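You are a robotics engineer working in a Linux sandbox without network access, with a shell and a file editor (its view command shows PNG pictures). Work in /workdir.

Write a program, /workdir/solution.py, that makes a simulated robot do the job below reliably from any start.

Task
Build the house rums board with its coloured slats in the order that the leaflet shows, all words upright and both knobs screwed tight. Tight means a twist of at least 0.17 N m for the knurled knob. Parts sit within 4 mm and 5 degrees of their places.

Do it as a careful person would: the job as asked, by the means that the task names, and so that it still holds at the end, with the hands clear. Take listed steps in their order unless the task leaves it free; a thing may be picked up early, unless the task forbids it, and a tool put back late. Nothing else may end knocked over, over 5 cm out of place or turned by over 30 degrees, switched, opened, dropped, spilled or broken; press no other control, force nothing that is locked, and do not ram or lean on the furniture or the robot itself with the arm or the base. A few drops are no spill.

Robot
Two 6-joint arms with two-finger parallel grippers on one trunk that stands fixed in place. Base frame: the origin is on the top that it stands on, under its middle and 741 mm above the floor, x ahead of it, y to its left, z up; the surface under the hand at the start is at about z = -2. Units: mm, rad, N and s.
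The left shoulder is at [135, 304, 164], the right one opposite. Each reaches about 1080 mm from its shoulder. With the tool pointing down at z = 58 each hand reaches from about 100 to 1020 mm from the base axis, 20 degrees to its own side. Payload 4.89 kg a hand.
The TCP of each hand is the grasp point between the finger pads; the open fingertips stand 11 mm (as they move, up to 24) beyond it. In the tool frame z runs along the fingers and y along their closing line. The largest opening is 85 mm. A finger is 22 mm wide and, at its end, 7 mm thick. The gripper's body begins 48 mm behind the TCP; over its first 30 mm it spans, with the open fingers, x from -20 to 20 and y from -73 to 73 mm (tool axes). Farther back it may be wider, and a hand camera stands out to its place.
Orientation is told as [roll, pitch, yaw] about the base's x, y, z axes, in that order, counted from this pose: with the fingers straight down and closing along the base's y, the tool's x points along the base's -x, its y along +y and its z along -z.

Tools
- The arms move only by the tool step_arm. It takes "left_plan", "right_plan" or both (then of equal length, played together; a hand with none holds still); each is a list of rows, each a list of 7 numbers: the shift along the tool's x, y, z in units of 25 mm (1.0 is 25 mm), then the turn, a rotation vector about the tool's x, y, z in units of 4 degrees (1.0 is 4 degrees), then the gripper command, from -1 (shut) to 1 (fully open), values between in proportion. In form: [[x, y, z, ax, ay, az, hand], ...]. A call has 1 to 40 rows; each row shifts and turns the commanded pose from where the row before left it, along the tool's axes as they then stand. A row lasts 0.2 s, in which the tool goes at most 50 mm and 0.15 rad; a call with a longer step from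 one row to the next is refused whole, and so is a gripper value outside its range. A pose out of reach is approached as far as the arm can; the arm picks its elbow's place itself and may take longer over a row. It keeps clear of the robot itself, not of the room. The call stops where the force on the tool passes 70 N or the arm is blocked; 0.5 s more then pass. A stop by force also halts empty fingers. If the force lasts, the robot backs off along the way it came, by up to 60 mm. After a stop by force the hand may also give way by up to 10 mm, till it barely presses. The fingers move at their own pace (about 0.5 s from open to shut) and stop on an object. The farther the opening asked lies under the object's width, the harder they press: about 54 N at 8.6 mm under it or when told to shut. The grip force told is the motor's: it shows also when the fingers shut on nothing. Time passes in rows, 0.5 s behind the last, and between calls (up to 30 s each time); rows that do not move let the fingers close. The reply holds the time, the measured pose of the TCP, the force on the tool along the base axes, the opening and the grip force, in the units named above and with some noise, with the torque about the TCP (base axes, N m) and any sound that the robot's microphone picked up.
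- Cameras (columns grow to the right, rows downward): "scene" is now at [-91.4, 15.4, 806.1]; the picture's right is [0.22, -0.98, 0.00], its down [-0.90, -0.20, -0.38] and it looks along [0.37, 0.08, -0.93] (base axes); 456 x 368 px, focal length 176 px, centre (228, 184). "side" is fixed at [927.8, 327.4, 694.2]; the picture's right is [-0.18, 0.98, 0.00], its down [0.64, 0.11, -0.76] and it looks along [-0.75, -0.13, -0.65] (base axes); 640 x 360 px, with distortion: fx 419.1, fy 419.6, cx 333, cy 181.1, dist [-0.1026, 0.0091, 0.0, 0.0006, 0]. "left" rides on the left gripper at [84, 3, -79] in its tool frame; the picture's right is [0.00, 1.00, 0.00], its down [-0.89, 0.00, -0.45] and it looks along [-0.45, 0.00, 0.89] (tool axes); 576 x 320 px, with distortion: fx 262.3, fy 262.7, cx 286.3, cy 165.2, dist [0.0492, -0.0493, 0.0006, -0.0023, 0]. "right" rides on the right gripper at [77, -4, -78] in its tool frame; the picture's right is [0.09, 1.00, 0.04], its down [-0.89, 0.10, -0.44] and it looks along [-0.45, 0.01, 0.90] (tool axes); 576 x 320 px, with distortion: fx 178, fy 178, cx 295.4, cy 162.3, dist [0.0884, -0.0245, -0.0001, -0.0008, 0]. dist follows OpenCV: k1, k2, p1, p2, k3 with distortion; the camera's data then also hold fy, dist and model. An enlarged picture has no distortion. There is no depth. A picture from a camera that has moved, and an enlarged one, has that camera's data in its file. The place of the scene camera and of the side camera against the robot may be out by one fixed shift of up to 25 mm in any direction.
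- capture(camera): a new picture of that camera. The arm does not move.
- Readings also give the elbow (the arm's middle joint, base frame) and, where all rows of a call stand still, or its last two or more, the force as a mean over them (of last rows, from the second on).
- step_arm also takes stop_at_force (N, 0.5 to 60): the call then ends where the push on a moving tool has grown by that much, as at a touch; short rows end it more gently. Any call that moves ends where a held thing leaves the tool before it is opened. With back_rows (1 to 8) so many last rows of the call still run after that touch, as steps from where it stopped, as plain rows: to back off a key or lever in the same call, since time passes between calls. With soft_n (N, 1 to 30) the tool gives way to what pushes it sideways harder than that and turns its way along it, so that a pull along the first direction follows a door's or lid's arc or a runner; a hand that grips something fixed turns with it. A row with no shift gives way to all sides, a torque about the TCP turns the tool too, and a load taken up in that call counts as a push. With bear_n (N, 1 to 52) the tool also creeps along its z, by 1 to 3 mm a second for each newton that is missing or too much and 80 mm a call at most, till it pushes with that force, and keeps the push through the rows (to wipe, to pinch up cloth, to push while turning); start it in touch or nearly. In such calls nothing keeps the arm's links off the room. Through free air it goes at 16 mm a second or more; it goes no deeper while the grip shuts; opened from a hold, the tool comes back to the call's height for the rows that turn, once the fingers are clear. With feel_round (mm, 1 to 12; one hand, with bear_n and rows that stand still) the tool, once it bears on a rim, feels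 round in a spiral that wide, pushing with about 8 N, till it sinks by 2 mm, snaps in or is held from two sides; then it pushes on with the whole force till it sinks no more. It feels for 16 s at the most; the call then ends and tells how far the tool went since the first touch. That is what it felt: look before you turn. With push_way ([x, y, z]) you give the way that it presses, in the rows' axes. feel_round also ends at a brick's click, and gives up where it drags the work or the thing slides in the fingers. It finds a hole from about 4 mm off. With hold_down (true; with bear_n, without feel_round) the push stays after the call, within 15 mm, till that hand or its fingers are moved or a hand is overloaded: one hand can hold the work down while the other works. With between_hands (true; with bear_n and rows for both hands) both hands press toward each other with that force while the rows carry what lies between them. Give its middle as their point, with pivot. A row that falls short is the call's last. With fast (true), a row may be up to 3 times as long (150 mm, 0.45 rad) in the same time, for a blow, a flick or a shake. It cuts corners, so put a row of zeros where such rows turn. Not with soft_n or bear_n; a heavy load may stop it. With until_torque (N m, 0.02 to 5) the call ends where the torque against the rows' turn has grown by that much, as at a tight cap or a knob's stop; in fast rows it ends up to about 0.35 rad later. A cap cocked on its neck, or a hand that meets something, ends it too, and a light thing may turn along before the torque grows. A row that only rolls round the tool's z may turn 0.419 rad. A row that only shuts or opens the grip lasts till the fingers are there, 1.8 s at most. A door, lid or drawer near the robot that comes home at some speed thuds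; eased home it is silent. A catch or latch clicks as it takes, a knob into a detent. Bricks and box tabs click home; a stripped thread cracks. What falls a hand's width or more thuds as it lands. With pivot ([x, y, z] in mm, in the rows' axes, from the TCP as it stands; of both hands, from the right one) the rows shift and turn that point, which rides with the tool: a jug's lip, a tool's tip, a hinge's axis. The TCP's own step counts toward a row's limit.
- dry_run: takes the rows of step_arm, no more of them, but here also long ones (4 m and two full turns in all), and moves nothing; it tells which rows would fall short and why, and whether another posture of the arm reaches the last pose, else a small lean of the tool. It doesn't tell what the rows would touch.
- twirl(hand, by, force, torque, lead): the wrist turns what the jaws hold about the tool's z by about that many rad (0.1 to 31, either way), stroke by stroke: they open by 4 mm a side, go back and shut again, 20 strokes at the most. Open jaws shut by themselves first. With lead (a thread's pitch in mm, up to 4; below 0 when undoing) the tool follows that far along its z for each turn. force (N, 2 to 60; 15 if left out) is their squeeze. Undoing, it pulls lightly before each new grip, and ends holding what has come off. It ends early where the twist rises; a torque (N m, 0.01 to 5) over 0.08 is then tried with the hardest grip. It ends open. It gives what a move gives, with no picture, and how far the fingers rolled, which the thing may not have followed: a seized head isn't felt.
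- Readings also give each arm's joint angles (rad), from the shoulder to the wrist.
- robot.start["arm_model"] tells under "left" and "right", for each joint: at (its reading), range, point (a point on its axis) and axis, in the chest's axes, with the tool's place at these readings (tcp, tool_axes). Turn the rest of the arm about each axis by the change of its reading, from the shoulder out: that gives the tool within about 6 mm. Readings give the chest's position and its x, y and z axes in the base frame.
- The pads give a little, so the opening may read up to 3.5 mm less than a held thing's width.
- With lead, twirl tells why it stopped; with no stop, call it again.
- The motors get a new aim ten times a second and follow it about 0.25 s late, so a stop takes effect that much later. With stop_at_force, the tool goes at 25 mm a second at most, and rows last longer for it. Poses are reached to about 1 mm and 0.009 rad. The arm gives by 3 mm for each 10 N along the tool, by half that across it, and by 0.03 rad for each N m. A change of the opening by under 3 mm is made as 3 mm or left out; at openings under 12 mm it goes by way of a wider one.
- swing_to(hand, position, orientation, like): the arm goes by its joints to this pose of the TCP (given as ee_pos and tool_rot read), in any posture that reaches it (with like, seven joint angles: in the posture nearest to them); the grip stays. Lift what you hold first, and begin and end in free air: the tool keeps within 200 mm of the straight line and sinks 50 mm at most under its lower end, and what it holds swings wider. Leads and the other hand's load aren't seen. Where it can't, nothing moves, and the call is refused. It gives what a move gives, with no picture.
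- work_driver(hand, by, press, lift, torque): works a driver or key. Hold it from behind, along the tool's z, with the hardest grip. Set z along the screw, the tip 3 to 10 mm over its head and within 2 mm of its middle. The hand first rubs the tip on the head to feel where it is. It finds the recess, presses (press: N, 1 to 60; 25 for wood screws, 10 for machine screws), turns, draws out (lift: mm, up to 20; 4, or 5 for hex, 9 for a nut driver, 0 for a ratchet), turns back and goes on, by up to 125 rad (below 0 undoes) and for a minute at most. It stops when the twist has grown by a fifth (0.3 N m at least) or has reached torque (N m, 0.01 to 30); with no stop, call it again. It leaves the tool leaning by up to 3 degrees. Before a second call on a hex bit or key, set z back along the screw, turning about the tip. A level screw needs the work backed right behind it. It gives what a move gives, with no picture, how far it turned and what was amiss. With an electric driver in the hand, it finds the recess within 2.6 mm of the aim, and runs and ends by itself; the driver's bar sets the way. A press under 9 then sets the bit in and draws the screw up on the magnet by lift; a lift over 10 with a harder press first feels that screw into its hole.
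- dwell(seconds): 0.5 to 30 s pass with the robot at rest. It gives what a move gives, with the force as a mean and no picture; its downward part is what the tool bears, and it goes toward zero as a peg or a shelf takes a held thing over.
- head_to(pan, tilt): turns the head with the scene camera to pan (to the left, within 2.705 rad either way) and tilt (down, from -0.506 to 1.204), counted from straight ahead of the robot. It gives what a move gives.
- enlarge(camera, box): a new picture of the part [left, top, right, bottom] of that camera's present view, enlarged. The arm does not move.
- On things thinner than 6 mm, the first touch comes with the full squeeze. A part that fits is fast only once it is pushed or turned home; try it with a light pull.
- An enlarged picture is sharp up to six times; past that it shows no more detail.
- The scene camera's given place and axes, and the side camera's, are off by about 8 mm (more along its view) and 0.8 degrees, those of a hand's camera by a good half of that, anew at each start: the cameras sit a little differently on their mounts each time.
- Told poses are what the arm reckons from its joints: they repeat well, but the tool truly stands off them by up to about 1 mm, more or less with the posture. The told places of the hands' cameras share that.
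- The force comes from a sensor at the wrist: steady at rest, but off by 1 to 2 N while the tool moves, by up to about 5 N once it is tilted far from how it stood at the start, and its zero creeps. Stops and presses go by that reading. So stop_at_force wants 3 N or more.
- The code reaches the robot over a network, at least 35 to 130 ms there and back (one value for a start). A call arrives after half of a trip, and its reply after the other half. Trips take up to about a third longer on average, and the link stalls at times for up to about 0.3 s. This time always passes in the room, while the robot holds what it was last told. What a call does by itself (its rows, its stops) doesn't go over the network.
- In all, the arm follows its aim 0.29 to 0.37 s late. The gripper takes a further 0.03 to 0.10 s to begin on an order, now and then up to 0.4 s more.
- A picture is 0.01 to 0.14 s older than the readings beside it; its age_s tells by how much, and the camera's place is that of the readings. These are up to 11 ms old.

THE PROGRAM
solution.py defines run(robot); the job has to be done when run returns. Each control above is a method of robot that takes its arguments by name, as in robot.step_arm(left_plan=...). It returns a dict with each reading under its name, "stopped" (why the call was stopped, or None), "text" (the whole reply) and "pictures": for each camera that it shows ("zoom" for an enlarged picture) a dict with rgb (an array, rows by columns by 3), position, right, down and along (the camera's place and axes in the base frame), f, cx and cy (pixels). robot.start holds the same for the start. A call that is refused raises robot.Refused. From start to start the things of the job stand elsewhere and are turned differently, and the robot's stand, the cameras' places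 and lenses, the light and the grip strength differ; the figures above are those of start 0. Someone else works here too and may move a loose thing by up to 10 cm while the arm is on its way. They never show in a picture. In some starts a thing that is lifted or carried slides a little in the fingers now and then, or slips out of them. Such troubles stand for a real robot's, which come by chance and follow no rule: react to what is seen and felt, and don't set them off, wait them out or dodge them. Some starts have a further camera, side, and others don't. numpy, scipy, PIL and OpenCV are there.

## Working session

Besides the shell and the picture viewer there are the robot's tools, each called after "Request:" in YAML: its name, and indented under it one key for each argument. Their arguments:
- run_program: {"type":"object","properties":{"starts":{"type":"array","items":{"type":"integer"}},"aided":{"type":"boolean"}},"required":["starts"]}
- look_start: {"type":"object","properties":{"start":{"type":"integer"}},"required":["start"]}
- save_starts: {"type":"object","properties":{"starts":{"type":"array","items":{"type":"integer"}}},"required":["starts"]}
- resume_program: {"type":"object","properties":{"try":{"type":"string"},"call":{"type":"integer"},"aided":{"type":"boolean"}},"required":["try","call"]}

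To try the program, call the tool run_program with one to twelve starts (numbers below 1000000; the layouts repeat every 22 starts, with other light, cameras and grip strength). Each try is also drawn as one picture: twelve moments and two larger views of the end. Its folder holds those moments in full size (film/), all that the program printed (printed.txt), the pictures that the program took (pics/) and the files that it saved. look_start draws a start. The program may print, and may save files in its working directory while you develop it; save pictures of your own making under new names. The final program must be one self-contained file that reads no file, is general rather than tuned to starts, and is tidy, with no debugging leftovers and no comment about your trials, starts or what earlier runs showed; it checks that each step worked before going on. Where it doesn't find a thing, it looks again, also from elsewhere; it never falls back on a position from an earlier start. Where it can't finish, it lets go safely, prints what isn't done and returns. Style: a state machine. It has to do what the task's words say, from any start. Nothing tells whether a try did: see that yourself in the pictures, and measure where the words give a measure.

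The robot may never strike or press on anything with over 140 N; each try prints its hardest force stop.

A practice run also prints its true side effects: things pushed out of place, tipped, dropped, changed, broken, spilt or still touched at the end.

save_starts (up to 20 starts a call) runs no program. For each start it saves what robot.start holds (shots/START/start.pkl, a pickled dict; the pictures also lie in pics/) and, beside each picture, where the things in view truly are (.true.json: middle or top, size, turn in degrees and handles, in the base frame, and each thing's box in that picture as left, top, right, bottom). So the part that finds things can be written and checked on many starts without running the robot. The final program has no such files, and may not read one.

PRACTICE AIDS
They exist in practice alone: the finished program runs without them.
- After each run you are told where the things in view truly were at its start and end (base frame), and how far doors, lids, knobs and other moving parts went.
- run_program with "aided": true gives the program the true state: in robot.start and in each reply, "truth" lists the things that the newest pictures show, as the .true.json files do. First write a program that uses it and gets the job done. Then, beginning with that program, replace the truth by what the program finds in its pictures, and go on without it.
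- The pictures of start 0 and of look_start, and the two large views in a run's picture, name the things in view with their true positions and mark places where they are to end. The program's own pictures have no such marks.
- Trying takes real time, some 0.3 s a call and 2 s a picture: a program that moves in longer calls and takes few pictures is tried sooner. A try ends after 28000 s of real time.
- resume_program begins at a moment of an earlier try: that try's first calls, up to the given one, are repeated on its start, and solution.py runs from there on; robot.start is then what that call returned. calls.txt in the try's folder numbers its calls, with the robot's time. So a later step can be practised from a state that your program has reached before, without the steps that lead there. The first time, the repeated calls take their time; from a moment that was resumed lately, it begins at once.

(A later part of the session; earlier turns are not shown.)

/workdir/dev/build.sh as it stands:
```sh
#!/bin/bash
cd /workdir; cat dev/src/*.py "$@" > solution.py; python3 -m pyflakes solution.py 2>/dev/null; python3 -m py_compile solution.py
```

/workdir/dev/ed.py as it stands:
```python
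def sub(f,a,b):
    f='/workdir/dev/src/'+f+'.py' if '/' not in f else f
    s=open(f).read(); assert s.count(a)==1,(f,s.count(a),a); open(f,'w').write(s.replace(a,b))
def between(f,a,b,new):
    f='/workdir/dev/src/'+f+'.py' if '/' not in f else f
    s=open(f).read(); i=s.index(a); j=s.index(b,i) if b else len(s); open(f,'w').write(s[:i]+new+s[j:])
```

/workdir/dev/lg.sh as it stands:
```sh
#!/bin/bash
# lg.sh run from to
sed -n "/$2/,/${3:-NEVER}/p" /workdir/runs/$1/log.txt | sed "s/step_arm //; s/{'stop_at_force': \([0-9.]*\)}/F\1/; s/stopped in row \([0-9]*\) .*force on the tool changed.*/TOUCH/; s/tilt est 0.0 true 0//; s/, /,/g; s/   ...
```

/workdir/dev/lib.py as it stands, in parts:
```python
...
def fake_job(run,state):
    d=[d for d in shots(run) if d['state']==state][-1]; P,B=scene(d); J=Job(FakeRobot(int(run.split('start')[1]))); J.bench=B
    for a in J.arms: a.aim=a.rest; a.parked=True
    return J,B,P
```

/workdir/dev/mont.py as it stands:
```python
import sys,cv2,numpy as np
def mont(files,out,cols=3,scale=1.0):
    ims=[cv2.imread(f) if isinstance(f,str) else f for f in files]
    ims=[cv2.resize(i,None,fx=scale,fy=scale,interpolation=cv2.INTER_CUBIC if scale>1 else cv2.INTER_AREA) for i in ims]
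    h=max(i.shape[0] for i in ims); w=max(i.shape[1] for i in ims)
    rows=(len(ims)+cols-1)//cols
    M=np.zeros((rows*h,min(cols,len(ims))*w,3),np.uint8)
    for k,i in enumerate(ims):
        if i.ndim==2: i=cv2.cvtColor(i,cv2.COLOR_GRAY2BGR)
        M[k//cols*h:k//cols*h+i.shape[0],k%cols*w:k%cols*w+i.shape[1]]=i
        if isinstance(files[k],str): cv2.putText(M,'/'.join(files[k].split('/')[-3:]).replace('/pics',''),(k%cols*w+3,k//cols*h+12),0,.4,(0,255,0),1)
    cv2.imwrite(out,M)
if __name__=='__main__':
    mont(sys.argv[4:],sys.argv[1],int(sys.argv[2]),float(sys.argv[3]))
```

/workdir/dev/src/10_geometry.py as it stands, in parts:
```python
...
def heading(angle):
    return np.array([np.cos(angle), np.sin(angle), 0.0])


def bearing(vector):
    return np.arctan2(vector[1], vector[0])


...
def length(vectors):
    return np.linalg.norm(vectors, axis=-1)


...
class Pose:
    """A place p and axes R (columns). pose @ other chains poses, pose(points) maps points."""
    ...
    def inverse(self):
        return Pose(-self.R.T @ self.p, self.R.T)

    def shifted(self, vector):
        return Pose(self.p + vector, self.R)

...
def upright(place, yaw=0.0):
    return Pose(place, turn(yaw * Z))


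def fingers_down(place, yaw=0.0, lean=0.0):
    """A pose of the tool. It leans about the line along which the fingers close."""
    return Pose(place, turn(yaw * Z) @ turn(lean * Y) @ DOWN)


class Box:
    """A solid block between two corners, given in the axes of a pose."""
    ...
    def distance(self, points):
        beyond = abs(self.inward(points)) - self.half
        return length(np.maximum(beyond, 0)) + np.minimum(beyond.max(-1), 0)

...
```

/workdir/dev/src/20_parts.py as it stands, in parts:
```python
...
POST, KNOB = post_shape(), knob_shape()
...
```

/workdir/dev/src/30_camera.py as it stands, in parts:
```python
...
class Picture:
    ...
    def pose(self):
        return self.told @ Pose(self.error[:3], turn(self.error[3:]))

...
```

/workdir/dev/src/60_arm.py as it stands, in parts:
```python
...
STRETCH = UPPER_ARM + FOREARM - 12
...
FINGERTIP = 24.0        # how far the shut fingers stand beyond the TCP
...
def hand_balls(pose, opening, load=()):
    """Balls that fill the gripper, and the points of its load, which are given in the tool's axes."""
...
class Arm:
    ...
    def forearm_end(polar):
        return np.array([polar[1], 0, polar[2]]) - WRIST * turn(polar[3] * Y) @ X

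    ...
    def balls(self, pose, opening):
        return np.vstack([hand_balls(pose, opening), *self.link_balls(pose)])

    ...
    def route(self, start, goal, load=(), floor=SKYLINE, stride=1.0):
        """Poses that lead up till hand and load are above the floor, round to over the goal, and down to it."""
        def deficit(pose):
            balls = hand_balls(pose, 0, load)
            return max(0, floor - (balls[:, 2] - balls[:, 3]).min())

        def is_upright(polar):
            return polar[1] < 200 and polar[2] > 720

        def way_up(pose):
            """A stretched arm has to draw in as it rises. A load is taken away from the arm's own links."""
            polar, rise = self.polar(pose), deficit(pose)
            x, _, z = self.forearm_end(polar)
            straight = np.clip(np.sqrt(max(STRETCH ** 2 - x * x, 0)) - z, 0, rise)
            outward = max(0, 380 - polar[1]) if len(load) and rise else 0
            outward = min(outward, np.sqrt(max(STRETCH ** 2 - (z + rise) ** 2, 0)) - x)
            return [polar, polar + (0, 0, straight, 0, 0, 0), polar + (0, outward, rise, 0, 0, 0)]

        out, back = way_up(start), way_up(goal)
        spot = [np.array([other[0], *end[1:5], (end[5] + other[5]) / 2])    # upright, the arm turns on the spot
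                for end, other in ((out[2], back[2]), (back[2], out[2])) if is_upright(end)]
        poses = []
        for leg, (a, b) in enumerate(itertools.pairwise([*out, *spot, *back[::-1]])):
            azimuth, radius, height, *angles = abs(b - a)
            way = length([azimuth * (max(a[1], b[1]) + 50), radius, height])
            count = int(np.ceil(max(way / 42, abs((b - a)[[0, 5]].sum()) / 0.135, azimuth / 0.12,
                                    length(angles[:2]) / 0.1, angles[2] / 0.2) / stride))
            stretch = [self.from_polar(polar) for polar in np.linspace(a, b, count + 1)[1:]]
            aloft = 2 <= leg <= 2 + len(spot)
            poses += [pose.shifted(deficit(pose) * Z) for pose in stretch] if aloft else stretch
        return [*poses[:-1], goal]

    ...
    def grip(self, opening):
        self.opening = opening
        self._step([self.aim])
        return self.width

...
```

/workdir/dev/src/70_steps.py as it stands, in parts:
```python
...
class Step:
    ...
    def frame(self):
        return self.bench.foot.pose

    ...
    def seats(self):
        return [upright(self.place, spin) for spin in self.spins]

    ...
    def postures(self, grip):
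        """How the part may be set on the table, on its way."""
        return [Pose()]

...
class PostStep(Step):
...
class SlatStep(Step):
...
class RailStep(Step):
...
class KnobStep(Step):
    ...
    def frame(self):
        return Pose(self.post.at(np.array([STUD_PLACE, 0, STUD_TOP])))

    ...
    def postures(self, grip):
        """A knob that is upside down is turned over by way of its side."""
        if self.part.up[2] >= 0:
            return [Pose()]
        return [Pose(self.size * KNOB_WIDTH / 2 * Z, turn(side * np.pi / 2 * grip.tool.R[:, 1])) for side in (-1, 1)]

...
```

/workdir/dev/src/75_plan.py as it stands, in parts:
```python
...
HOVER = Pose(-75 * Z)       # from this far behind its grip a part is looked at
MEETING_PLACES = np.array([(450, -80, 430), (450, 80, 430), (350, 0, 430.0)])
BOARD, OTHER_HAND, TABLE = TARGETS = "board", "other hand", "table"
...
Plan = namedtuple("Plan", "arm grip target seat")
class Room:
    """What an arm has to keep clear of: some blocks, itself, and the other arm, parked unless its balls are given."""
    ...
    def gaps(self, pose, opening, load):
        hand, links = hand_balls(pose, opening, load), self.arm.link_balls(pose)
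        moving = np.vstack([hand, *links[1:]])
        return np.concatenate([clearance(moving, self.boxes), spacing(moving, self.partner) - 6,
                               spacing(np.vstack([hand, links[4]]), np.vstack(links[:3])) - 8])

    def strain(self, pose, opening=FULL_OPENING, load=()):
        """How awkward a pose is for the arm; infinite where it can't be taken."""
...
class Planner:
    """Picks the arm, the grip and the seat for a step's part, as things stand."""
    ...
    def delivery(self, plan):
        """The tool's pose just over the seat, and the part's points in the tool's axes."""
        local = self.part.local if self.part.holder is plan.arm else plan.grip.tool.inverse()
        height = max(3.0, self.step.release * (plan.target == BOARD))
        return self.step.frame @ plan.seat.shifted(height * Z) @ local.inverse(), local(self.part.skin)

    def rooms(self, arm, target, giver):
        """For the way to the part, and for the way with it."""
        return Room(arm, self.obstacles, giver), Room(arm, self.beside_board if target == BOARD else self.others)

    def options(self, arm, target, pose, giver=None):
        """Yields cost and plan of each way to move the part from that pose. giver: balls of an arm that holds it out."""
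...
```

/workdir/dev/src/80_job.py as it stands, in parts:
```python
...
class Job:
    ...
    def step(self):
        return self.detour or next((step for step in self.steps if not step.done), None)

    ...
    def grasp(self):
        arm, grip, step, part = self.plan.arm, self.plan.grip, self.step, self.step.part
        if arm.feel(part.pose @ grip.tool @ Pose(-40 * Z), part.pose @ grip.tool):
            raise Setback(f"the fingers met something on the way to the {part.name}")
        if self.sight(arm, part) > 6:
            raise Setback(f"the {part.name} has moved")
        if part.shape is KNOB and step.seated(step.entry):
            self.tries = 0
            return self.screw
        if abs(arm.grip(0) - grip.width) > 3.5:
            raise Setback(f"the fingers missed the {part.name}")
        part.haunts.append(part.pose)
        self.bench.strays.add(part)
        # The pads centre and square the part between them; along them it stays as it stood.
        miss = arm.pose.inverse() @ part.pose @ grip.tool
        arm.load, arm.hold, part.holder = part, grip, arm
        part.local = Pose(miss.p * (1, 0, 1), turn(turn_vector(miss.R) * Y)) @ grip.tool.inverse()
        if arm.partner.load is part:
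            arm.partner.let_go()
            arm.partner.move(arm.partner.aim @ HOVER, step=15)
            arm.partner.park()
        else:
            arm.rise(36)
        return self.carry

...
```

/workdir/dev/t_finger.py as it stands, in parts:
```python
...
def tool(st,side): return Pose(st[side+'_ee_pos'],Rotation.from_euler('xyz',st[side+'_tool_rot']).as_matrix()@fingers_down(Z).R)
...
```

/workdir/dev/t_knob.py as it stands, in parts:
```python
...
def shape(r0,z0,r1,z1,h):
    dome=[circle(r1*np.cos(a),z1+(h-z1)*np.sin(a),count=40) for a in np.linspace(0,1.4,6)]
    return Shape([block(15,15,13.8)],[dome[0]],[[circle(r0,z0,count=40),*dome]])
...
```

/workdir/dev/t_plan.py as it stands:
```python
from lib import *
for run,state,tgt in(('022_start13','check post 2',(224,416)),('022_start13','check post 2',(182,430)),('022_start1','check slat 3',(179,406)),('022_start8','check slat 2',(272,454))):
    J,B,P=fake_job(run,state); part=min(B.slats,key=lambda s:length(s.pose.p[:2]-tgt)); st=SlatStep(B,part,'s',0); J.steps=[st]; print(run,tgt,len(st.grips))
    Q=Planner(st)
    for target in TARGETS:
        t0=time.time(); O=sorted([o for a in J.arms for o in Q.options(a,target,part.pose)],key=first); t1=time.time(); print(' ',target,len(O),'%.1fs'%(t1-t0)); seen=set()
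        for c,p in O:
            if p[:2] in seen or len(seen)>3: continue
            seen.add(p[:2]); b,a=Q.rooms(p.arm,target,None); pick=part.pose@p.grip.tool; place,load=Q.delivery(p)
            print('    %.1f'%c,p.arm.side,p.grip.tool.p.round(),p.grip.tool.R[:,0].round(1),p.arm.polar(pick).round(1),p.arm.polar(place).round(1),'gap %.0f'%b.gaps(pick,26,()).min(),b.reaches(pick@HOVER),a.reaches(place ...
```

```bash
cd /workdir/dev && python - <<'EOF'
from ed import *
between('60_arm','        def way_up(pose):','        poses = []','''        def way_up(pose):
            """A load is taken out from under the shoulder and away from the upper arm. A stretched arm draws in."""
            polar, rise = self.polar(pose), deficit(pose)
            x, _, z = self.forearm_end(polar)
            early = late = 0
            if len(load) and rise:
                early = max(0, 135 - ((pose(load) - self.base) @ heading(polar[0])).min())
                late = max(early, 380 - polar[1])
            straight = np.clip(np.sqrt(max(STRETCH ** 2 - x * x, 0)) - z, 0, rise)
            late = min(late, np.sqrt(max(STRETCH ** 2 - (z + rise) ** 2, 0)) - x)
            return [polar + (0, *shift, 0, 0, 0) for shift in ((0, 0), (early, 0), (early, straight), (late, rise))]

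        out, back = way_up(start), way_up(goal)
        spot = [np.array([other[0], *end[1:5], (end[5] + other[5]) / 2])    # upright, the arm turns on the spot
                for end, other in ((out[-1], back[-1]), (back[-1], out[-1])) if is_upright(end)]
''')
sub('60_arm','aloft = 2 <= leg <= 2 + len(spot)','aloft = 3 <= leg <= 3 + len(spot)')
sub('75_plan','MEETING_PLACES =','LIFT = 50.0                 # frees a part from its block\nMEETING_PLACES =')
sub('75_plan','start=pick)','start=pick and pick.shifted(LIFT * Z))')
sub('80_job','arm.rise(36)','arm.rise(LIFT)')
EOF
python t_plan.py | grep -v "^    1[6-9]" | cut -c1-170; cat > t.py <<'EOF'
from lib import *
J,B,P=fake_job('022_start8','check slat 2')
for st in (SlatStep(B,B.slats[0],'s',2),RailStep(B,B.rail,'r'),PostStep(B,B.posts[0],'p',1)):
    Q=Planner(st); n=bad=0; ok=set(); worst=99; t0=time.time()
    arm=J.arms[1]
    for g in st.grips:
        best=None
        for seat in Q.seats(arm,g,OTHER_HAND):
            p=Plan(arm,g,OTHER_HAND,seat); place,load=Q.delivery(p); c=Room(arm,Q.others).strain(place,g.width+19,load)
            if np.isinf(c): continue
            o=min(Q.options(arm.partner,BOARD,st.frame@seat,arm.balls(place,g.width+19)),key=first,default=None)
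            if o and (not best or c+o[0]<best[0]): best=(c+o[0],p,o[1],place)
        if best:
            _,p,q,place=best; pick=st.frame@p.seat@q.grip.tool; n+=1
            R=Room(arm,Q.others,np.vstack([arm.partner.balls(pick,q.grip.width),hand_balls(pick,0,q.grip.tool.inverse()(st.part.skin))]))
            g1=min(R.gaps(w,g.width+19,()).min() for w in arm.route(place@HOVER,arm.rest,stride=.5)[:14])
            R=Room(arm.partner,Q.others,np.vstack([arm.balls(place,g.width),hand_balls(place,0,g.tool.inverse()(st.part.skin))]))
            g2=min(R.gaps(w,g.width+19,()).min() for w in arm.partner.route(arm.partner.rest,pick@HOVER))
            ok.add(round(np.degrees(np.arccos(-g.tool.R[2,2]))))
            if min(g1,g2)<3: bad+=1; bad<8 and print('  ',g.tool.p.round(),g.tool.R[:,0].round(1),g.tool.R[:,2].round(1),'%.0f %.0f'%(g1,g2))
    print(st.name,len(st.grips),n,bad,sorted(ok),time.time()-t0)
EOF
python t.py
```

```text
022_start13 (224, 416) 312
  board 0 0.0s
  other hand 45 0.8s
    8.2 left [-76.   0.  36.] [-0.7  0.  -0.7] [ -0.7 213.1  49.    0.3   0.7   2. ] [ -0.9 424.7 461.1  -0.7   0.4   0.4] gap 5 True False False
    8.2 left [78.  0. 33.] [-0.5  0.   0.9] [  1.2 347.9  -4.4   1.   -0.1   0. ] [ -1.  398.3 407.8  -1.    0.5  -2.8] gap 5 True False False
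    9.5 right [-76.   0.  36.] [-0.7  0.  -0.7] [  1.2 594.5  49.   -0.8   0.    0. ] [  0.9 424.5 461.1  -0.7  -0.4  -0.4] gap 5 True True True
    12.1 left [79.  0. 28.] [-0.3  0.   1. ] [  1.2 372.6 -67.4   1.3  -0.1   0. ] [ -1.  383.  344.7  -1.2   0.6  -2.9] gap 2 True False False
  table 137 0.3s
022_start13 (182, 430) 312
  board 0 0.0s
  other hand 20 0.4s
    8.0 left [78.  0. 33.] [-0.5  0.   0.9] [  1.3 330.1  -4.4   1.    0.1  -0. ] [ -1.  398.3 407.8  -1.    0.5  -2.8] gap 5 True False False
    12.0 left [79.  0. 28.] [-0.3  0.   1. ] [  1.3 356.1 -67.4   1.3   0.1  -0. ] [ -1.  383.  344.7  -1.2   0.6  -2.9] gap 2 True False False
    14.2 left [-79.   0.  28.] [0.3 0.  1. ] [ -1.  251.9 -67.4   1.2   0.9  -0.3] [ -1.  383.  344.7  -1.2   0.6  -2.9] gap 2 True False False
  table 40 0.2s
022_start1 (179, 406) 312
  board 0 0.0s
  other hand 53 1.1s
    7.3 left [-72.   0.  36.] [-0.7  0.  -0.7] [ -0.7 245.5  41.3   0.5   0.6   2.4] [ -0.9 426.9 462.   -0.7   0.4   0.4] gap 5 True False False
    8.2 left [74.  0. 33.] [-0.5  0.   0.9] [  1.6 269.8 -12.1   1.    0.   -0. ] [ -1.  400.3 408.6  -1.    0.5  -2.8] gap 5 True False False
    8.5 left [-74.   0.  33.] [0.5 0.  0.9] [ -0.8 286.8 -12.1   0.9   0.7  -0.5] [ -1.  400.3 408.6  -1.    0.5  -2.8] gap 5 True False False
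    12.2 left [75.  0. 28.] [-0.3  0.   1. ] [  1.6 295.7 -75.1   1.3   0.   -0. ] [ -1.  384.8 345.6  -1.2   0.6  -2.9] gap 2 True False False
  table 219 0.5s
022_start8 (272, 454) 312
  board 2 0.0s
    5.7 left [19.  0. 36.] [-1.  0.  0.] [  0.9 181.8 118.1   0.    0.    0.2] [ -0.3 433.5 183.5   0.    0.    1.4] gap 4 True False False
  other hand 30 1.5s
    7.5 right [-73.   0.  36.] [-0.7  0.  -0.7] [  1.2 650.2  48.   -0.8  -0.1  -0.1] [  0.9 426.3 461.8  -0.7  -0.4  -0.4] gap 1 True True True
    8.2 left [75.  0. 33.] [-0.5  0.   0.9] [  1.  426.2  -5.4   1.   -0.1   0. ] [ -1.  399.9 408.5  -1.    0.5  -2.8] gap 5 True False False
    12.2 left [77.  0. 28.] [-0.3  0.   1. ] [  1.  450.8 -68.4   1.3  -0.1   0. ] [ -1.  384.4 345.4  -1.2   0.6  -2.9] gap 2 True False False
  table 526 0.7s
   [-40.   0.  -4.] [0.5 0.  0.9] [-0.9  0.   0.5] -31 38
   [-40.   0.  -4.] [-0.5  0.  -0.9] [-0.9  0.   0.5] -22 38
   [-35.   0.  -4.] [0.5 0.  0.9] [-0.9  0.   0.5] -35 38
   [-55.   0.  -4.] [-0.5  0.   0.9] [0.9 0.  0.5] -7 38
   [-35.   0.  -4.] [-0.5  0.  -0.9] [-0.9  0.   0.5] -23 38
   [-30.   0.  -4.] [ 0.5  0.  -0.9] [0.9 0.  0.5] 0 38
   [-9.  0. -4.] [0.5 0.  0.9] [-0.9  0.   0.5] -20 38
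s 312 84 20 [45, 60, 75, 90, 105, 120] 11.420661687850952
   [12.  0. 15.] [ 0. -1.  0.] [-1.  0.  0.] -14 23
   [12. -7. 15.] [-0.3 -1.   0. ] [-1.   0.3  0. ] -3 37
   [12.  7. 15.] [ 0.3 -1.   0. ] [-1.  -0.3  0. ] 2 37
   [-12.   0.  15.] [0. 1. 0.] [1. 0. 0.] -14 23
   [-12.   7.  15.] [0.3 1.  0. ] [ 1.  -0.3  0. ] -3 37
   [-12.  -7.  15.] [-0.3  1.   0. ] [1.  0.3 0. ] 2 37
   [-12.   0.  15.] [ 0. -1.  0.] [1. 0. 0.] -14 23
r 288 104 14 [30, 45, 60, 75, 90, 105, 120] 22.857712268829346
   [16.  0. 99.] [ 0.7  0.  -0.7] [-0.7  0.  -0.7] 2 17
   [16.  0. 54.] [-0.7  0.   0.7] [-0.7  0.  -0.7] -10 18
p 288 93 2 [30, 45, 60, 75, 90, 105, 120] 24.390551328659058
```

```bash
cd /workdir/dev && cp t.py t_back.py && cat > t.py <<'EOF'
from lib import *
for run,state,tgt,target in(('022_start13','check post 2',(182,430),OTHER_HAND),('022_start8','check slat 2',(272,454),BOARD)):
    J,B,P=fake_job(run,state); part=min(B.slats,key=lambda s:length(s.pose.p[:2]-tgt)); st=SlatStep(B,part,'s',0); J.steps=[st]
    Q=Planner(st)
    c,p=min([o for a in J.arms[1:] for o in Q.options(a,target,part.pose)],key=first)
    b,a=Q.rooms(p.arm,target,None); pick=part.pose@p.grip.tool; place,load=Q.delivery(p)
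    for q in p.arm.route(pick.shifted(50*Z),place,load)[:9]:
        g=a.gaps(q,0,load); n=len(load)+22+36
        print(p.arm.polar(q).round(1),q.p.round(),'%.0f'%g.min(),divmod(int(g.argmin()),n),n)
EOF
python t.py
```

```text
[  1.3 364.7  45.6   1.    0.1  -0. ] [218. 538.  89.] 10 (2, 22) 93
[  1.3 399.2  45.6   1.    0.1  -0. ] [227. 572.  89.] 17 (2, 22) 93
[  1.3 433.7  45.6   1.    0.1  -0. ] [236. 605.  89.] 36 (2, 22) 93
[  1.3 468.2  45.6   1.    0.1  -0. ] [245. 638.  89.] 38 (2, 58) 93
[  1.3 502.7  45.6   1.    0.1  -0. ] [254. 671.  89.] 38 (2, 58) 93
[  1.3 502.7  83.8   1.    0.1  -0. ] [254. 671. 127.] 38 (2, 58) 93
[  1.3 502.7 122.1   1.    0.1  -0. ] [254. 671. 165.] 38 (2, 58) 93
[  1.3 502.7 160.3   1.    0.1  -0. ] [254. 671. 203.] 38 (2, 58) 93
[  1.3 502.7 198.5   1.    0.1  -0. ] [254. 671. 242.] 38 (2, 58) 93
[  0.9 206.4 168.1   0.    0.    0.2] [296. 489.  90.] 37 (0, 37) 93
[  0.9 231.  168.1   0.    0.    0.2] [312. 508.  90.] 32 (0, 37) 93
[  0.9 231.  206.5   0.    0.    0.2] [312. 508. 128.] 38 (2, 58) 93
[  0.9 231.  244.9   0.    0.    0.2] [312. 508. 167.] 38 (2, 58) 93
[  0.9 231.  283.4   0.    0.    0.2] [312. 508. 205.] 38 (2, 58) 93
[  0.9 231.  321.8   0.    0.    0.2] [312. 508. 244.] 38 (2, 58) 93
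[  0.9 231.  360.2   0.    0.    0.2] [312. 508. 282.] 38 (2, 58) 93
[  0.9 231.  398.6   0.    0.    0.2] [312. 508. 320.] 38 (2, 58) 93
[  0.9 268.3 398.6   0.    0.    0.2] [336. 536. 320.] 38 (2, 58) 93
```

```bash
cd /workdir/dev && python - <<'EOF'
from ed import *
between('75_plan','    def seats(self','    def delivery','''    def meetings(self, arm, grip):
        """Poses in which to hold the part out. The hand points away from its shoulder, and must be able to back off."""
        part = self.part
        low, high = part.size * part.shape.core
        footprint = Box(Pose(), low - 500 * Z, high + 500 * Z)
        if part.shape is KNOB or footprint.distance((grip.tool @ HOVER)(FINGERTIP * Z)) < 26:
            return []
        return [upright(spot, arm.polar(fingers_down(spot))[0] - bearing(grip.tool.R[:, 2]) + aside) @ Pose(-high[2] / 2 * Z)
                for spot in MEETING_PLACES for aside in (-0.7, -0.35, 0, 0.35, 0.7)]

    def seats(self, arm, grip, target):
        if target == BOARD:
            return self.step.seats if grip.direct else []
        rests = (place @ posture for place in self.free_places for posture in self.step.postures(grip))
        return [self.step.frame.inverse() @ pose for pose in (rests if target == TABLE else self.meetings(arm, grip))]

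''')
EOF
bash build.sh dev/h_debug.py
```

```text
(no output)
```

Request:
run_program:
  starts: [13,1,8,19,12,7]
  aided: true

```text
start 13: the program ran to its end; ended at 1075 s after 466 calls; force stops 0; side effects: none; picture: runs/027_start13/film.png
truly, at the start (base frame, mm): board foot middle [250.0, 52.0, 19.0], turned -88.0 degrees; grooved post middle [334.0, -143.0, 120.0], turned 56.0 degrees; grooved post middle [395.0, -184.0, 120.0], turned -124.0 degrees; hibiscus slat middle [224.0, 416.0, 20.0], turned 71.0 degrees; mint slat middle [182.0, 430.0, 20.0], turned 71.0 degrees; banana slat middle [267.0, 402.0, 20.0], turned 71.0 degrees; coconut slat middle [309.0, 388.0, 20.0], turned 71.0 degrees; coffee slat middle [351.0, 373.0, 20.0], turned 71.0 degrees; title rail middle [393.0, 69.0, 13.0], turned 61.0 degrees; knurled knob middle [125.0, -194.0, 8.0], turned -138.0 degrees; knurled knob middle [156.0, 56.0, 8.0], turned 99.0 degrees; leaflet middle [645.0, 57.0, 127.0], turned -86.0 degrees; post block middle [364.0, -164.0, 16.0], turned -124.0 degrees
truly, at the end (base frame, mm): board foot middle [250.0, 51.0, 19.0], turned -88.0 degrees; grooved post middle [252.0, -36.0, 120.0], turned 91.0 degrees; grooved post middle [248.0, 137.0, 120.0], turned -89.0 degrees; hibiscus slat middle [250.0, 50.0, 56.0], turned -88.0 degrees; mint slat middle [250.0, 51.0, 86.0], turned -89.0 degrees; banana slat middle [250.0, 52.0, 116.0], turned -88.0 degrees; coconut slat middle [250.0, 51.0, 146.0], turned -88.0 degrees; coffee slat middle [250.0, 51.0, 177.0], turned -88.0 degrees; title rail middle [250.0, 51.0, 209.0], turned 92.0 degrees; knurled knob middle [252.0, -40.0, 234.0], turned -137.0 degrees; knurled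 knob middle [248.0, 141.0, 234.0], turned 35.0 degrees
slat 1 other hand; slat 2 other hand; slat 3 other hand; knob 2 table; The board is built.
calls 466 t 1075 real 1330 cpu 79

start 1: the program ran to its end; ended at 407 s after 485 calls; force stops 0; side effects: none; picture: runs/027_start1/film.png
truly, at the start (base frame, mm): board foot middle [309.0, 111.0, 12.0], turned 75.0 degrees; grooved post middle [245.0, -95.0, 108.0], turned 72.0 degrees; grooved post middle [311.0, -116.0, 108.0], turned 75.0 degrees; mint slat middle [222.0, 405.0, 13.0], turned 88.0 degrees; hibiscus slat middle [306.0, 402.0, 13.0], turned -92.0 degrees; coffee slat middle [264.0, 404.0, 13.0], turned 88.0 degrees; banana slat middle [179.0, 406.0, 13.0], turned 88.0 degrees; coconut slat middle [348.0, 401.0, 13.0], turned -92.0 degrees; title rail middle [110.0, 65.0, 6.0], turned 81.0 degrees; knurled knob middle [81.0, -204.0, 1.0], turned -178.0 degrees; knurled knob middle [285.0, -273.0, 1.0], turned 55.0 degrees; leaflet middle [553.0, 75.0, 115.0], turned -98.0 degrees; post block middle [278.0, -105.0, 9.0], turned -108.0 degrees
truly, at the end (base frame, mm): board foot middle [309.0, 111.0, 12.0], turned 75.0 degrees; grooved post middle [330.0, 190.0, 108.0], turned -105.0 degrees; grooved post middle [288.0, 32.0, 108.0], turned 75.0 degrees; mint slat middle [309.0, 110.0, 46.0], turned 75.0 degrees; hibiscus slat middle [309.0, 111.0, 75.0], turned 75.0 degrees; coffee slat middle [309.0, 111.0, 104.0], turned -105.0 degrees; banana slat middle [179.0, 407.0, 13.0], turned 88.0 degrees; coconut slat middle [347.0, 400.0, 13.0], turned -92.0 degrees; title rail middle [110.0, 65.0, 6.0], turned 81.0 degrees; knurled knob middle [81.0, -204.0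, 1.0], turned -178.0 degrees; knurled knob middle [285.0, -273.0, 1.0], turned 55.0 degrees
slat 1 other hand; 250 make_room slat 4 Setback: no arm can take the slat to its place
279 make_room slat 4 Setback: no arm can take the slat to its place
308 make_room slat 4 Setback: no arm can take the slat to its place
337 make_room slat 4 Setback: no arm can take the slat to its place
366 make_room slat 4 Setback: no arm can take the slat to its place
395 make_room slat 4 Setback: no arm can take the slat to its place
424 make_room slat 4 Setback: no arm can take the slat to its place
453 make_room slat 4 Setback: no arm can take the slat to its place
482 make_room slat 4 Setback: no arm can take the slat to its place
Not done: slat 4, slat 5, rail, knob 1, knob 2.
calls 485 t 407 real 520 cpu 69

start 8: the program ran to its end; ended at 921 s after 416 calls; force stops 0; side effects: none; picture: runs/027_start8/film.png
truly, at the start (base frame, mm): board foot middle [421.0, 142.0, 19.0], turned -120.0 degrees; grooved post middle [213.0, -94.0, 116.0], turned 75.0 degrees; grooved post middle [281.0, -112.0, 116.0], turned -105.0 degrees; coffee slat middle [386.0, 393.0, 20.0], turned 62.0 degrees; coconut slat middle [424.0, 373.0, 20.0], turned -118.0 degrees; mint slat middle [272.0, 454.0, 20.0], turned 62.0 degrees; hibiscus slat middle [310.0, 434.0, 20.0], turned 62.0 degrees; banana slat middle [348.0, 413.0, 20.0], turned -118.0 degrees; title rail middle [200.0, 134.0, 13.0], turned -77.0 degrees; knurled knob middle [369.0, -37.0, 8.0], turned 1.0 degrees; knurled knob middle [382.0, -215.0, 8.0], turned 58.0 degrees; slat block middle [348.0, 413.0, 6.0], turned -118.0 degrees; leaflet middle [673.0, 148.0, 133.0], turned -98.0 degrees; post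 block middle [247.0, -103.0, 16.0], turned -105.0 degrees
truly, at the end (base frame, mm): board foot middle [448.0, 119.0, 19.0], turned -146.0 degrees; grooved post middle [517.0, 165.0, 116.0], turned -146.0 degrees; grooved post middle [378.0, 73.0, 116.0], turned 34.0 degrees; coffee slat middle [446.0, 118.0, 54.0], turned 34.0 degrees; coconut slat middle [448.0, 119.0, 83.0], turned -146.0 degrees; mint slat middle [446.0, 118.0, 112.0], turned -146.0 degrees; hibiscus slat middle [446.0, 118.0, 142.0], turned 34.0 degrees; banana slat middle [446.0, 118.0, 171.0], turned -146.0 degrees; title rail middle [448.0, 119.0, 202.0], turned -146.0 degrees; knurled knob middle [375.0, 71.0, 226.0], turned 2.0 degrees; knurled knob middle [520.0, 167.0, 226.0], turned -125.0 degrees
slat 3 other hand; The board is built.
calls 416 t 920 real 1209 cpu 73

start 19: the program ran to its end; ended at 1031 s after 454 calls; force stops 0; side effects: none; picture: runs/027_start19/film.png
truly, at the start (base frame, mm): board foot middle [350.0, -138.0, 13.0], turned 121.0 degrees; grooved post middle [315.0, -372.0, 115.0], turned 110.0 degrees; grooved post middle [384.0, -346.0, 115.0], turned -70.0 degrees; hibiscus slat middle [145.0, 144.0, 14.0], turned 93.0 degrees; mint slat middle [280.0, 151.0, 14.0], turned 93.0 degrees; banana slat middle [325.0, 153.0, 14.0], turned 93.0 degrees; coconut slat middle [190.0, 146.0, 14.0], turned -87.0 degrees; coffee slat middle [235.0, 149.0, 14.0], turned -87.0 degrees; title rail middle [185.0, -141.0, 7.0], turned -84.0 degrees; knurled knob middle [117.0, -238.0, 1.0], turned 21.0 degrees; knurled knob middle [199.0, -417.0, 1.0], turned -12.0 degrees; post block middle [349.0, -359.0, 10.0], turned -70.0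 degrees; leaflet middle [622.0, -156.0, 118.0], turned -91.0 degrees; slat block middle [235.0, 149.0, 0.0], turned -87.0 degrees
truly, at the end (base frame, mm): board foot middle [349.0, -139.0, 13.0], turned 120.0 degrees; grooved post middle [306.0, -63.0, 115.0], turned -60.0 degrees; grooved post middle [393.0, -214.0, 115.0], turned 120.0 degrees; hibiscus slat middle [349.0, -137.0, 50.0], turned -60.0 degrees; mint slat middle [350.0, -139.0, 80.0], turned -60.0 degrees; banana slat middle [349.0, -137.0, 111.0], turned 120.0 degrees; coconut slat middle [349.0, -138.0, 141.0], turned 120.0 degrees; coffee slat middle [349.0, -137.0, 172.0], turned 120.0 degrees; title rail middle [350.0, -138.0, 204.0], turned -60.0 degrees; knurled knob middle [304.0, -60.0, 230.0], turned 82.0 degrees; knurled knob middle [395.0, -218.0, 230.0], turned 143.0 degrees
knob 2 table; 391 grasp knob 2 Setback: the left arm: stopped in row 6 (left hand): the held thing left the tool; the commanded pose is now the measured one
DROP knob from [ 161. -143.   27.] [([304.0, -59.0, 230.0], 83.0, 0), ([164.0, -140.0, 1.0], 81.0, 0)]
The board is built.
calls 454 t 1031 real 1222 cpu 75

start 12: the program ran to its end; ended at 636 s after 394 calls; force stops 0; side effects: none; picture: runs/027_start12/film.png
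truly, at the start (base frame, mm): board foot middle [288.0, -2.0, 15.0], turned 88.0 degrees; grooved post middle [384.0, -135.0, 110.0], turned -92.0 degrees; grooved post middle [452.0, -134.0, 110.0], turned -89.0 degrees; hibiscus slat middle [267.0, 242.0, 16.0], turned 85.0 degrees; mint slat middle [184.0, 249.0, 16.0], turned 85.0 degrees; banana slat middle [350.0, 235.0, 16.0], turned 85.0 degrees; coconut slat middle [309.0, 239.0, 16.0], turned -95.0 degrees; coffee slat middle [226.0, 245.0, 16.0], turned -95.0 degrees; title rail middle [139.0, 30.0, 10.0], turned 80.0 degrees; knurled knob middle [463.0, 46.0, 4.0], turned -67.0 degrees; knurled knob middle [357.0, -244.0, 4.0], turned -140.0 degrees; leaflet middle [638.0, -25.0, 128.0], turned -96.0 degrees; post block middle [418.0, -134.0, 13.0], turned -89.0 degrees; slat block middle [267.0, 242.0, 3.0], turned -95.0 degrees
truly, at the end (base frame, mm): board foot middle [288.0, -1.0, 15.0], turned 88.0 degrees; grooved post middle [291.0, 79.0, 110.0], turned -92.0 degrees; grooved post middle [284.0, -82.0, 110.0], turned 88.0 degrees; hibiscus slat middle [288.0, 0.0, 49.0], turned 87.0 degrees; mint slat middle [288.0, -2.0, 78.0], turned 88.0 degrees; banana slat middle [288.0, 0.0, 106.0], turned 88.0 degrees; coconut slat middle [288.0, -2.0, 134.0], turned -92.0 degrees; coffee slat middle [250.0, 222.0, 25.0], turned -93.0 degrees; title rail middle [-54.0, -173.0, 8.0], turned -86.0 degrees; knurled knob middle [463.0, 46.0, 4.0], turned -67.0 degrees; knurled knob middle [357.0, -244.0, 4.0], turned -140.0 degrees
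266 offer slat 5 Setback: the right arm: stopped in row 10 (right hand): the held thing left the tool; the commanded pose is now the measured one
DROP slat from [290. 151. 299.] []
slat 5 other hand; 299 approach slat 5 Setback: the slat is not where it should be
slat 5 other hand; 317 approach slat 5 Setback: the slat is not where it should be
slat 5 other hand; 335 approach slat 5 Setback: the slat is not where it should be
slat 5 other hand; 353 approach slat 5 Setback: the slat is not where it should be
363 make_room slat 5 Setback: no arm can take the slat to its place
371 make_room slat 5 Setback: no arm can take the slat to its place
379 make_room slat 5 Setback: no arm can take the slat to its place
387 make_room slat 5 Setback: no arm can take the slat to its place
Not done: slat 5, rail, knob 1, knob 2.
calls 394 t 636 real 747 cpu 80

start 7: the program ran to its end; ended at 870 s after 410 calls; force stops 0; side effects: none; picture: runs/027_start7/film.png
truly, at the start (base frame, mm): board foot middle [380.0, -54.0, 18.0], turned -117.0 degrees; grooved post middle [199.0, -316.0, 115.0], turned 83.0 degrees; grooved post middle [269.0, -325.0, 115.0], turned -97.0 degrees; coffee slat middle [411.0, 175.0, 19.0], turned -126.0 degrees; mint slat middle [307.0, 251.0, 19.0], turned -126.0 degrees; hibiscus slat middle [272.0, 276.0, 19.0], turned -126.0 degrees; coconut slat middle [342.0, 226.0, 19.0], turned 54.0 degrees; banana slat middle [376.0, 200.0, 19.0], turned -126.0 degrees; title rail middle [211.0, -87.0, 12.0], turned -87.0 degrees; knurled knob middle [341.0, -294.0, 7.0], turned 48.0 degrees; knurled knob middle [145.0, -124.0, 7.0], turned -99.0 degrees; slat block middle [342.0, 226.0, 5.0], turned -126.0 degrees; leaflet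 middle [660.0, -19.0, 121.0], turned -96.0 degrees
truly, at the end (base frame, mm): board foot middle [380.0, -54.0, 18.0], turned -118.0 degrees; grooved post middle [419.0, 20.0, 115.0], turned -119.0 degrees; grooved post middle [341.0, -127.0, 115.0], turned 62.0 degrees; coffee slat middle [380.0, -53.0, 53.0], turned 62.0 degrees; mint slat middle [380.0, -53.0, 82.0], turned 62.0 degrees; hibiscus slat middle [380.0, -54.0, 111.0], turned -118.0 degrees; coconut slat middle [380.0, -54.0, 141.0], turned -118.0 degrees; banana slat middle [380.0, -53.0, 170.0], turned 62.0 degrees; title rail middle [380.0, -53.0, 201.0], turned -118.0 degrees; knurled knob middle [421.0, 24.0, 225.0], turned -125.0 degrees; knurled knob middle [339.0, -131.0, 225.0], turned 88.0 degrees
285 grasp rail Setback: the fingers met something on the way to the rail
The board is built.
calls 410 t 870 real 1084 cpu 75
```

```bash
cd /workdir/dev && W=260 ./lg.sh 027_start1 "== choose slat 4" "== make_room" | head -34; W=220 ./lg.sh 027_start13 "== choose slat 2" "== offer" | head -50
```

```text
== choose slat 4 call 225 t 360
 plan board cpu 0.0 None
 #226 r [-128.6,-283.1,659.1] [-0.003,0.0,1.895] [0.0,0.2,-0.5] [-0.02,-0.01,0.01] 85.2
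 #227 dry_run l left hand would fall short: row 13 (row 13: the arm would meet the robot's body; short by 18.0 mm and 0.0 rad; no clear posture reaches the last pose from here; it does w
 #228 dry_run l left hand would fall short: row 17 (row 17: the arm would meet the robot's body; short by 16.0 mm and 0.0 rad; no clear posture reaches the last pose from here; it does w
 #229 dry_run l left hand would fall short: row 10 (row 10: the arm would meet the robot's body; short by 11.0 mm and 0.0 rad; no clear posture reaches the last pose from here; it does w
 #230 dry_run l left hand would fall short: row 19 (row 19: the arm would meet the robot's body; short by 13.0 mm and 0.0 rad; no clear posture reaches the last pose from here; it does w
 #231 dry_run l left hand would fall short: row 12 (row 12: the arm would meet the robot's body; short by 7.0 mm and 0.0 rad; no clear posture reaches the last pose from here; it does wi
 #232 dry_run l left hand would fall short: row 19 (row 19: the arm would meet the robot's body; short by 33.0 mm and 0.0 rad; no clear posture reaches the last pose from here; it does w
 #233 dry_run l left hand would fall short: row 12 (row 12: the arm would meet the robot's body; short by 27.0 mm and 0.0 rad; no clear posture reaches the last pose from here; it does w
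 plan other hand cpu 0.7 None
 #234 dry_run r right hand would fall short: row 10 (row 10: the arm would meet the robot's body; short by 50.0 mm and 0.0 rad; no clear posture reaches the last pose from here)
 #235 dry_run r right hand would fall short: row 10 (row 10: the arm would meet the robot's body; short by 55.0 mm and 0.0 rad; no clear posture reaches the last pose from here)
 #236 dry_run r right hand would fall short: row 14 (row 14: the arm would meet the robot's body; short by 50.0 mm and 0.0 rad; no clear posture reaches the last pose from here)
 #237 dry_run r right hand would fall short: row 11 (row 11: the arm would meet the robot's body; short by 54.0 mm and 0.0 rad; no clear posture reaches the last pose from here)
 #238 dry_run r right hand would fall short: row 14 (row 14: the arm would meet the robot's body; short by 55.0 mm and 0.0 rad; no clear posture reaches the last pose from here)
 #239 dry_run r right hand would fall short: row 10 (row 10: the arm would meet the robot's body; short by 64.0 mm and 0.0 rad; no clear posture reaches the last pose from here)
 #240 dry_run r right hand would fall short: row 14 (row 14: the arm would meet the robot's body; short by 54.0 mm and 0.0 rad; no clear posture reaches the last pose from here)
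 #241 dry_run r right hand would fall short: row 10,11 (row 10: the arm would meet the other arm; short by 31.0 mm and 0.0 rad; no clear posture reaches the last pose from here)
 #242 dry_run r right hand would fall short: row 14 (row 14: the arm would meet the robot's body; short by 64.0 mm and 0.0 rad; no clear posture reaches the last pose from here)
 #243 dry_run l left hand would fall short: row 13 (row 13: the arm would meet the robot's body; short by 28.0 mm and 0.0 rad; no clear posture reaches the last pose from here; it does w
 #244 dry_run r right hand would fall short: row 14,15 (row 14: the arm would meet the other arm; short by 31.0 mm and 0.0 rad; no clear posture reaches the last pose from here)
 #245 dry_run l left hand would fall short: row 11 (row 11: the arm would meet the robot's body; short by 29.0 mm and 0.0 rad; no clear posture reaches the last pose from here; it does w
 #246 dry_run l left hand would fall short: row 11 (row 11: the arm would meet the robot's body; short by 16.0 mm and 0.0 rad; no clear posture reaches the last pose from here; it does w
 #247 dry_run l left hand would fall short: row 13 (row 13: the arm would meet the robot's body; short by 18.0 mm and 0.0 rad; no clear posture reaches the last pose from here; it does w
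 #248 dry_run l left hand would fall short: row 13 (row 13: the arm would meet the robot's body; short by 45.0 mm and 0.0 rad; no clear posture reaches the last pose from here)
 #249 dry_run l left hand would fall short: row 11 (row 11: the arm would meet the robot's body; short by 45.0 mm and 0.0 rad; no clear posture reaches the last pose from here)
 #250 dry_run l left hand would fall short: row 10 (row 10: the arm would meet the robot's body; short by 34.0 mm and 0.0 rad; no clear posture reaches the last pose from here)
 plan table cpu 0.9 None
== make_room slat 4 call 250 t 367
== choose slat 4 call 255 t 367
 plan board cpu 0.0 None
 #256 dry_run l left hand would fall short: row 13 (row 13: the arm would meet the robot's body; short by 21.0 mm and 0.0 rad; no clear posture reaches the last pose from here; it does w
 #257 dry_run l left hand would fall short: row 17 (row 17: the arm would meet the robot's body; short by 18.0 mm and 0.0 rad; no clear posture reaches the last pose from here; it does w
== choose slat 2 call 171 t 274
 plan board cpu 0.0 None
 #172 r [-129.0,-282.4,660.8] [0.003,0.003,1.903] [-0.1,-0.2,-0.1] [0.04,0.0,0.01] 85.1
 plan other hand cpu 0.4 left at [77.6 0. 33.] x [-0.5 0. 0.9] z [-0.9 0. -0.5] seat [450. -80. 414.8] polar [-1. 398.3 407.8 -1. 0.5 -2.8]
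== approach slat 2 call 174 t 281
 #175 l [228.2,566.7,305.2] [-0.003,1.052,1.244] [1.7,1.6,6.3] [0.59,-0.09,-0.13] 25.9
 #176 l [228.3,567.1,76.5] [-0.003,1.052,1.244] [1.9,0.8,6.4] [0.67,-0.07,-0.2] 25.9
 refine slat block 0.79 moved [0.2 0.1 0.] [0. 0. 0.1] ERR [1.4 -0.9 0.5] yaw 0.5 slat
 search slat block 0.79 moved [0. 0. 0.] [0. 0. -0.] ERR [1.4 -0.9 0.5] yaw 0.5 slat
 refine slat 0.87 moved [0.4 -0. -0.] [0. 0. -0.1] ERR [1.9 -0.5 0.4] yaw 0.5 mint
== grasp slat 2 call 178 t 292
 #179 l F5 [207.6,505.6,38.8] [-0.004,1.049,1.244] [1.9,1.9,6.4] [0.6,-0.06,-0.15] 25.9
 refine slat block 0.77 moved [-0.2 -0. 0.] [0. 0. -0.] ERR [1.3 -1. 0.5] yaw 0.5 slat
 search slat block 0.37 moved [0.2 20.4 0.] [0. 0. 0.1] ERR [1.5 19.4 0.5] yaw 0.6 slat
 refine slat 0.87 moved [-0.4 0.5 -0.] [0. 0. -0.] ERR [1.3 -0.1 0.4] yaw 0.5 mint
 #182 l [207.7,505.7,38.8] [-0.004,1.049,1.244] [1.8,1.2,6.5] [0.65,-0.06,-0.17] 7.2
 #183 l [208.5,506.9,87.2] [0.0,1.014,1.246] [2.5,5.9,-2.7] [1.4,-0.31,-0.17] 7.2 the left upper arm leant on something,up to 8 N
== carry slat 2 call 183 t 302
== hand_over slat 2 call 183 t 302
 #184 l [526.3,172.9,383.0] [0.245,0.578,-2.386] [0.1,-1.7,0.7] [0.19,0.12,0.18] 7.2 the left upper arm leant on something,up to 10 N
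 #185 l [377.2,-51.5,451.4] [0.007,1.049,2.801] [0.1,-2.0,4.8] [0.38,0.71,0.34] 7.2
 inhand slat ['0.91','0.94'] moved [-0.5 0.2 -3.1] [-0. -1.9 -0.1] ERR [-0.2 0.7 -0.1] yaw 0.1 tilt est 1.9 true 2 mint
 #188 l [375.3,-51.1,450.9] [0.011,1.079,2.805] [0.3,-2.3,5.0] [0.4,0.75,0.38] 7.2
 plan board cpu 0.0 right at [-20.2 0. 35.5] x [1. 0. 0.] z [0. 0. -1.] seat [250.1 51. 71.3] polar [0.9 508.9 190.5 0. 0. 0.6]
== approach slat 2 call 189 t 315
 #190 r [469.7,-84.5,527.1] [-0.009,0.007,-0.344] [-0.7,0.1,-0.7] [-0.01,-0.12,0.0] 25.9
 refine slat 0.90 moved [-0. -1.2 0.] [0. 0. 0.2] ERR [0.1 -0.6 -0.2] yaw 0.3 tilt est 0.3 true 0 mint
== grasp slat 2 call 191 t 320
 #192 r F5 [470.4,-83.7,451.9] [-0.007,0.005,-0.344] [-0.3,0.6,0.0] [-0.09,-0.07,0.02] 25.9
 refine slat 0.91 moved [0.7 -0.1 -0.] [0. 0. 0.] ERR [0.8 -0.6 -0.2] yaw 0.3 tilt est 0.3 true 0 mint
 #194 r [470.3,-83.9,452.0] [-0.007,0.005,-0.34] [-1.0,-0.6,-0.1] [-0.12,-0.17,0.09] 7.2
 #195 l [375.4,-50.9,451.1] [0.013,1.079,2.81] [0.3,-2.6,5.3] [0.41,0.76,0.41] 25.9
 #196 l [313.7,-28.9,485.7] [0.012,1.08,2.808] [0.2,-2.6,5.2] [0.41,0.74,0.4] 25.9
 #197 l [-127.3,283.8,661.1] [0.005,0.002,-1.901] [0.5,-0.6,-0.4] [0.08,0.06,0.03] 25.9
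== carry slat 2 call 197 t 333
== offer slat 2 call 197 t 333
```

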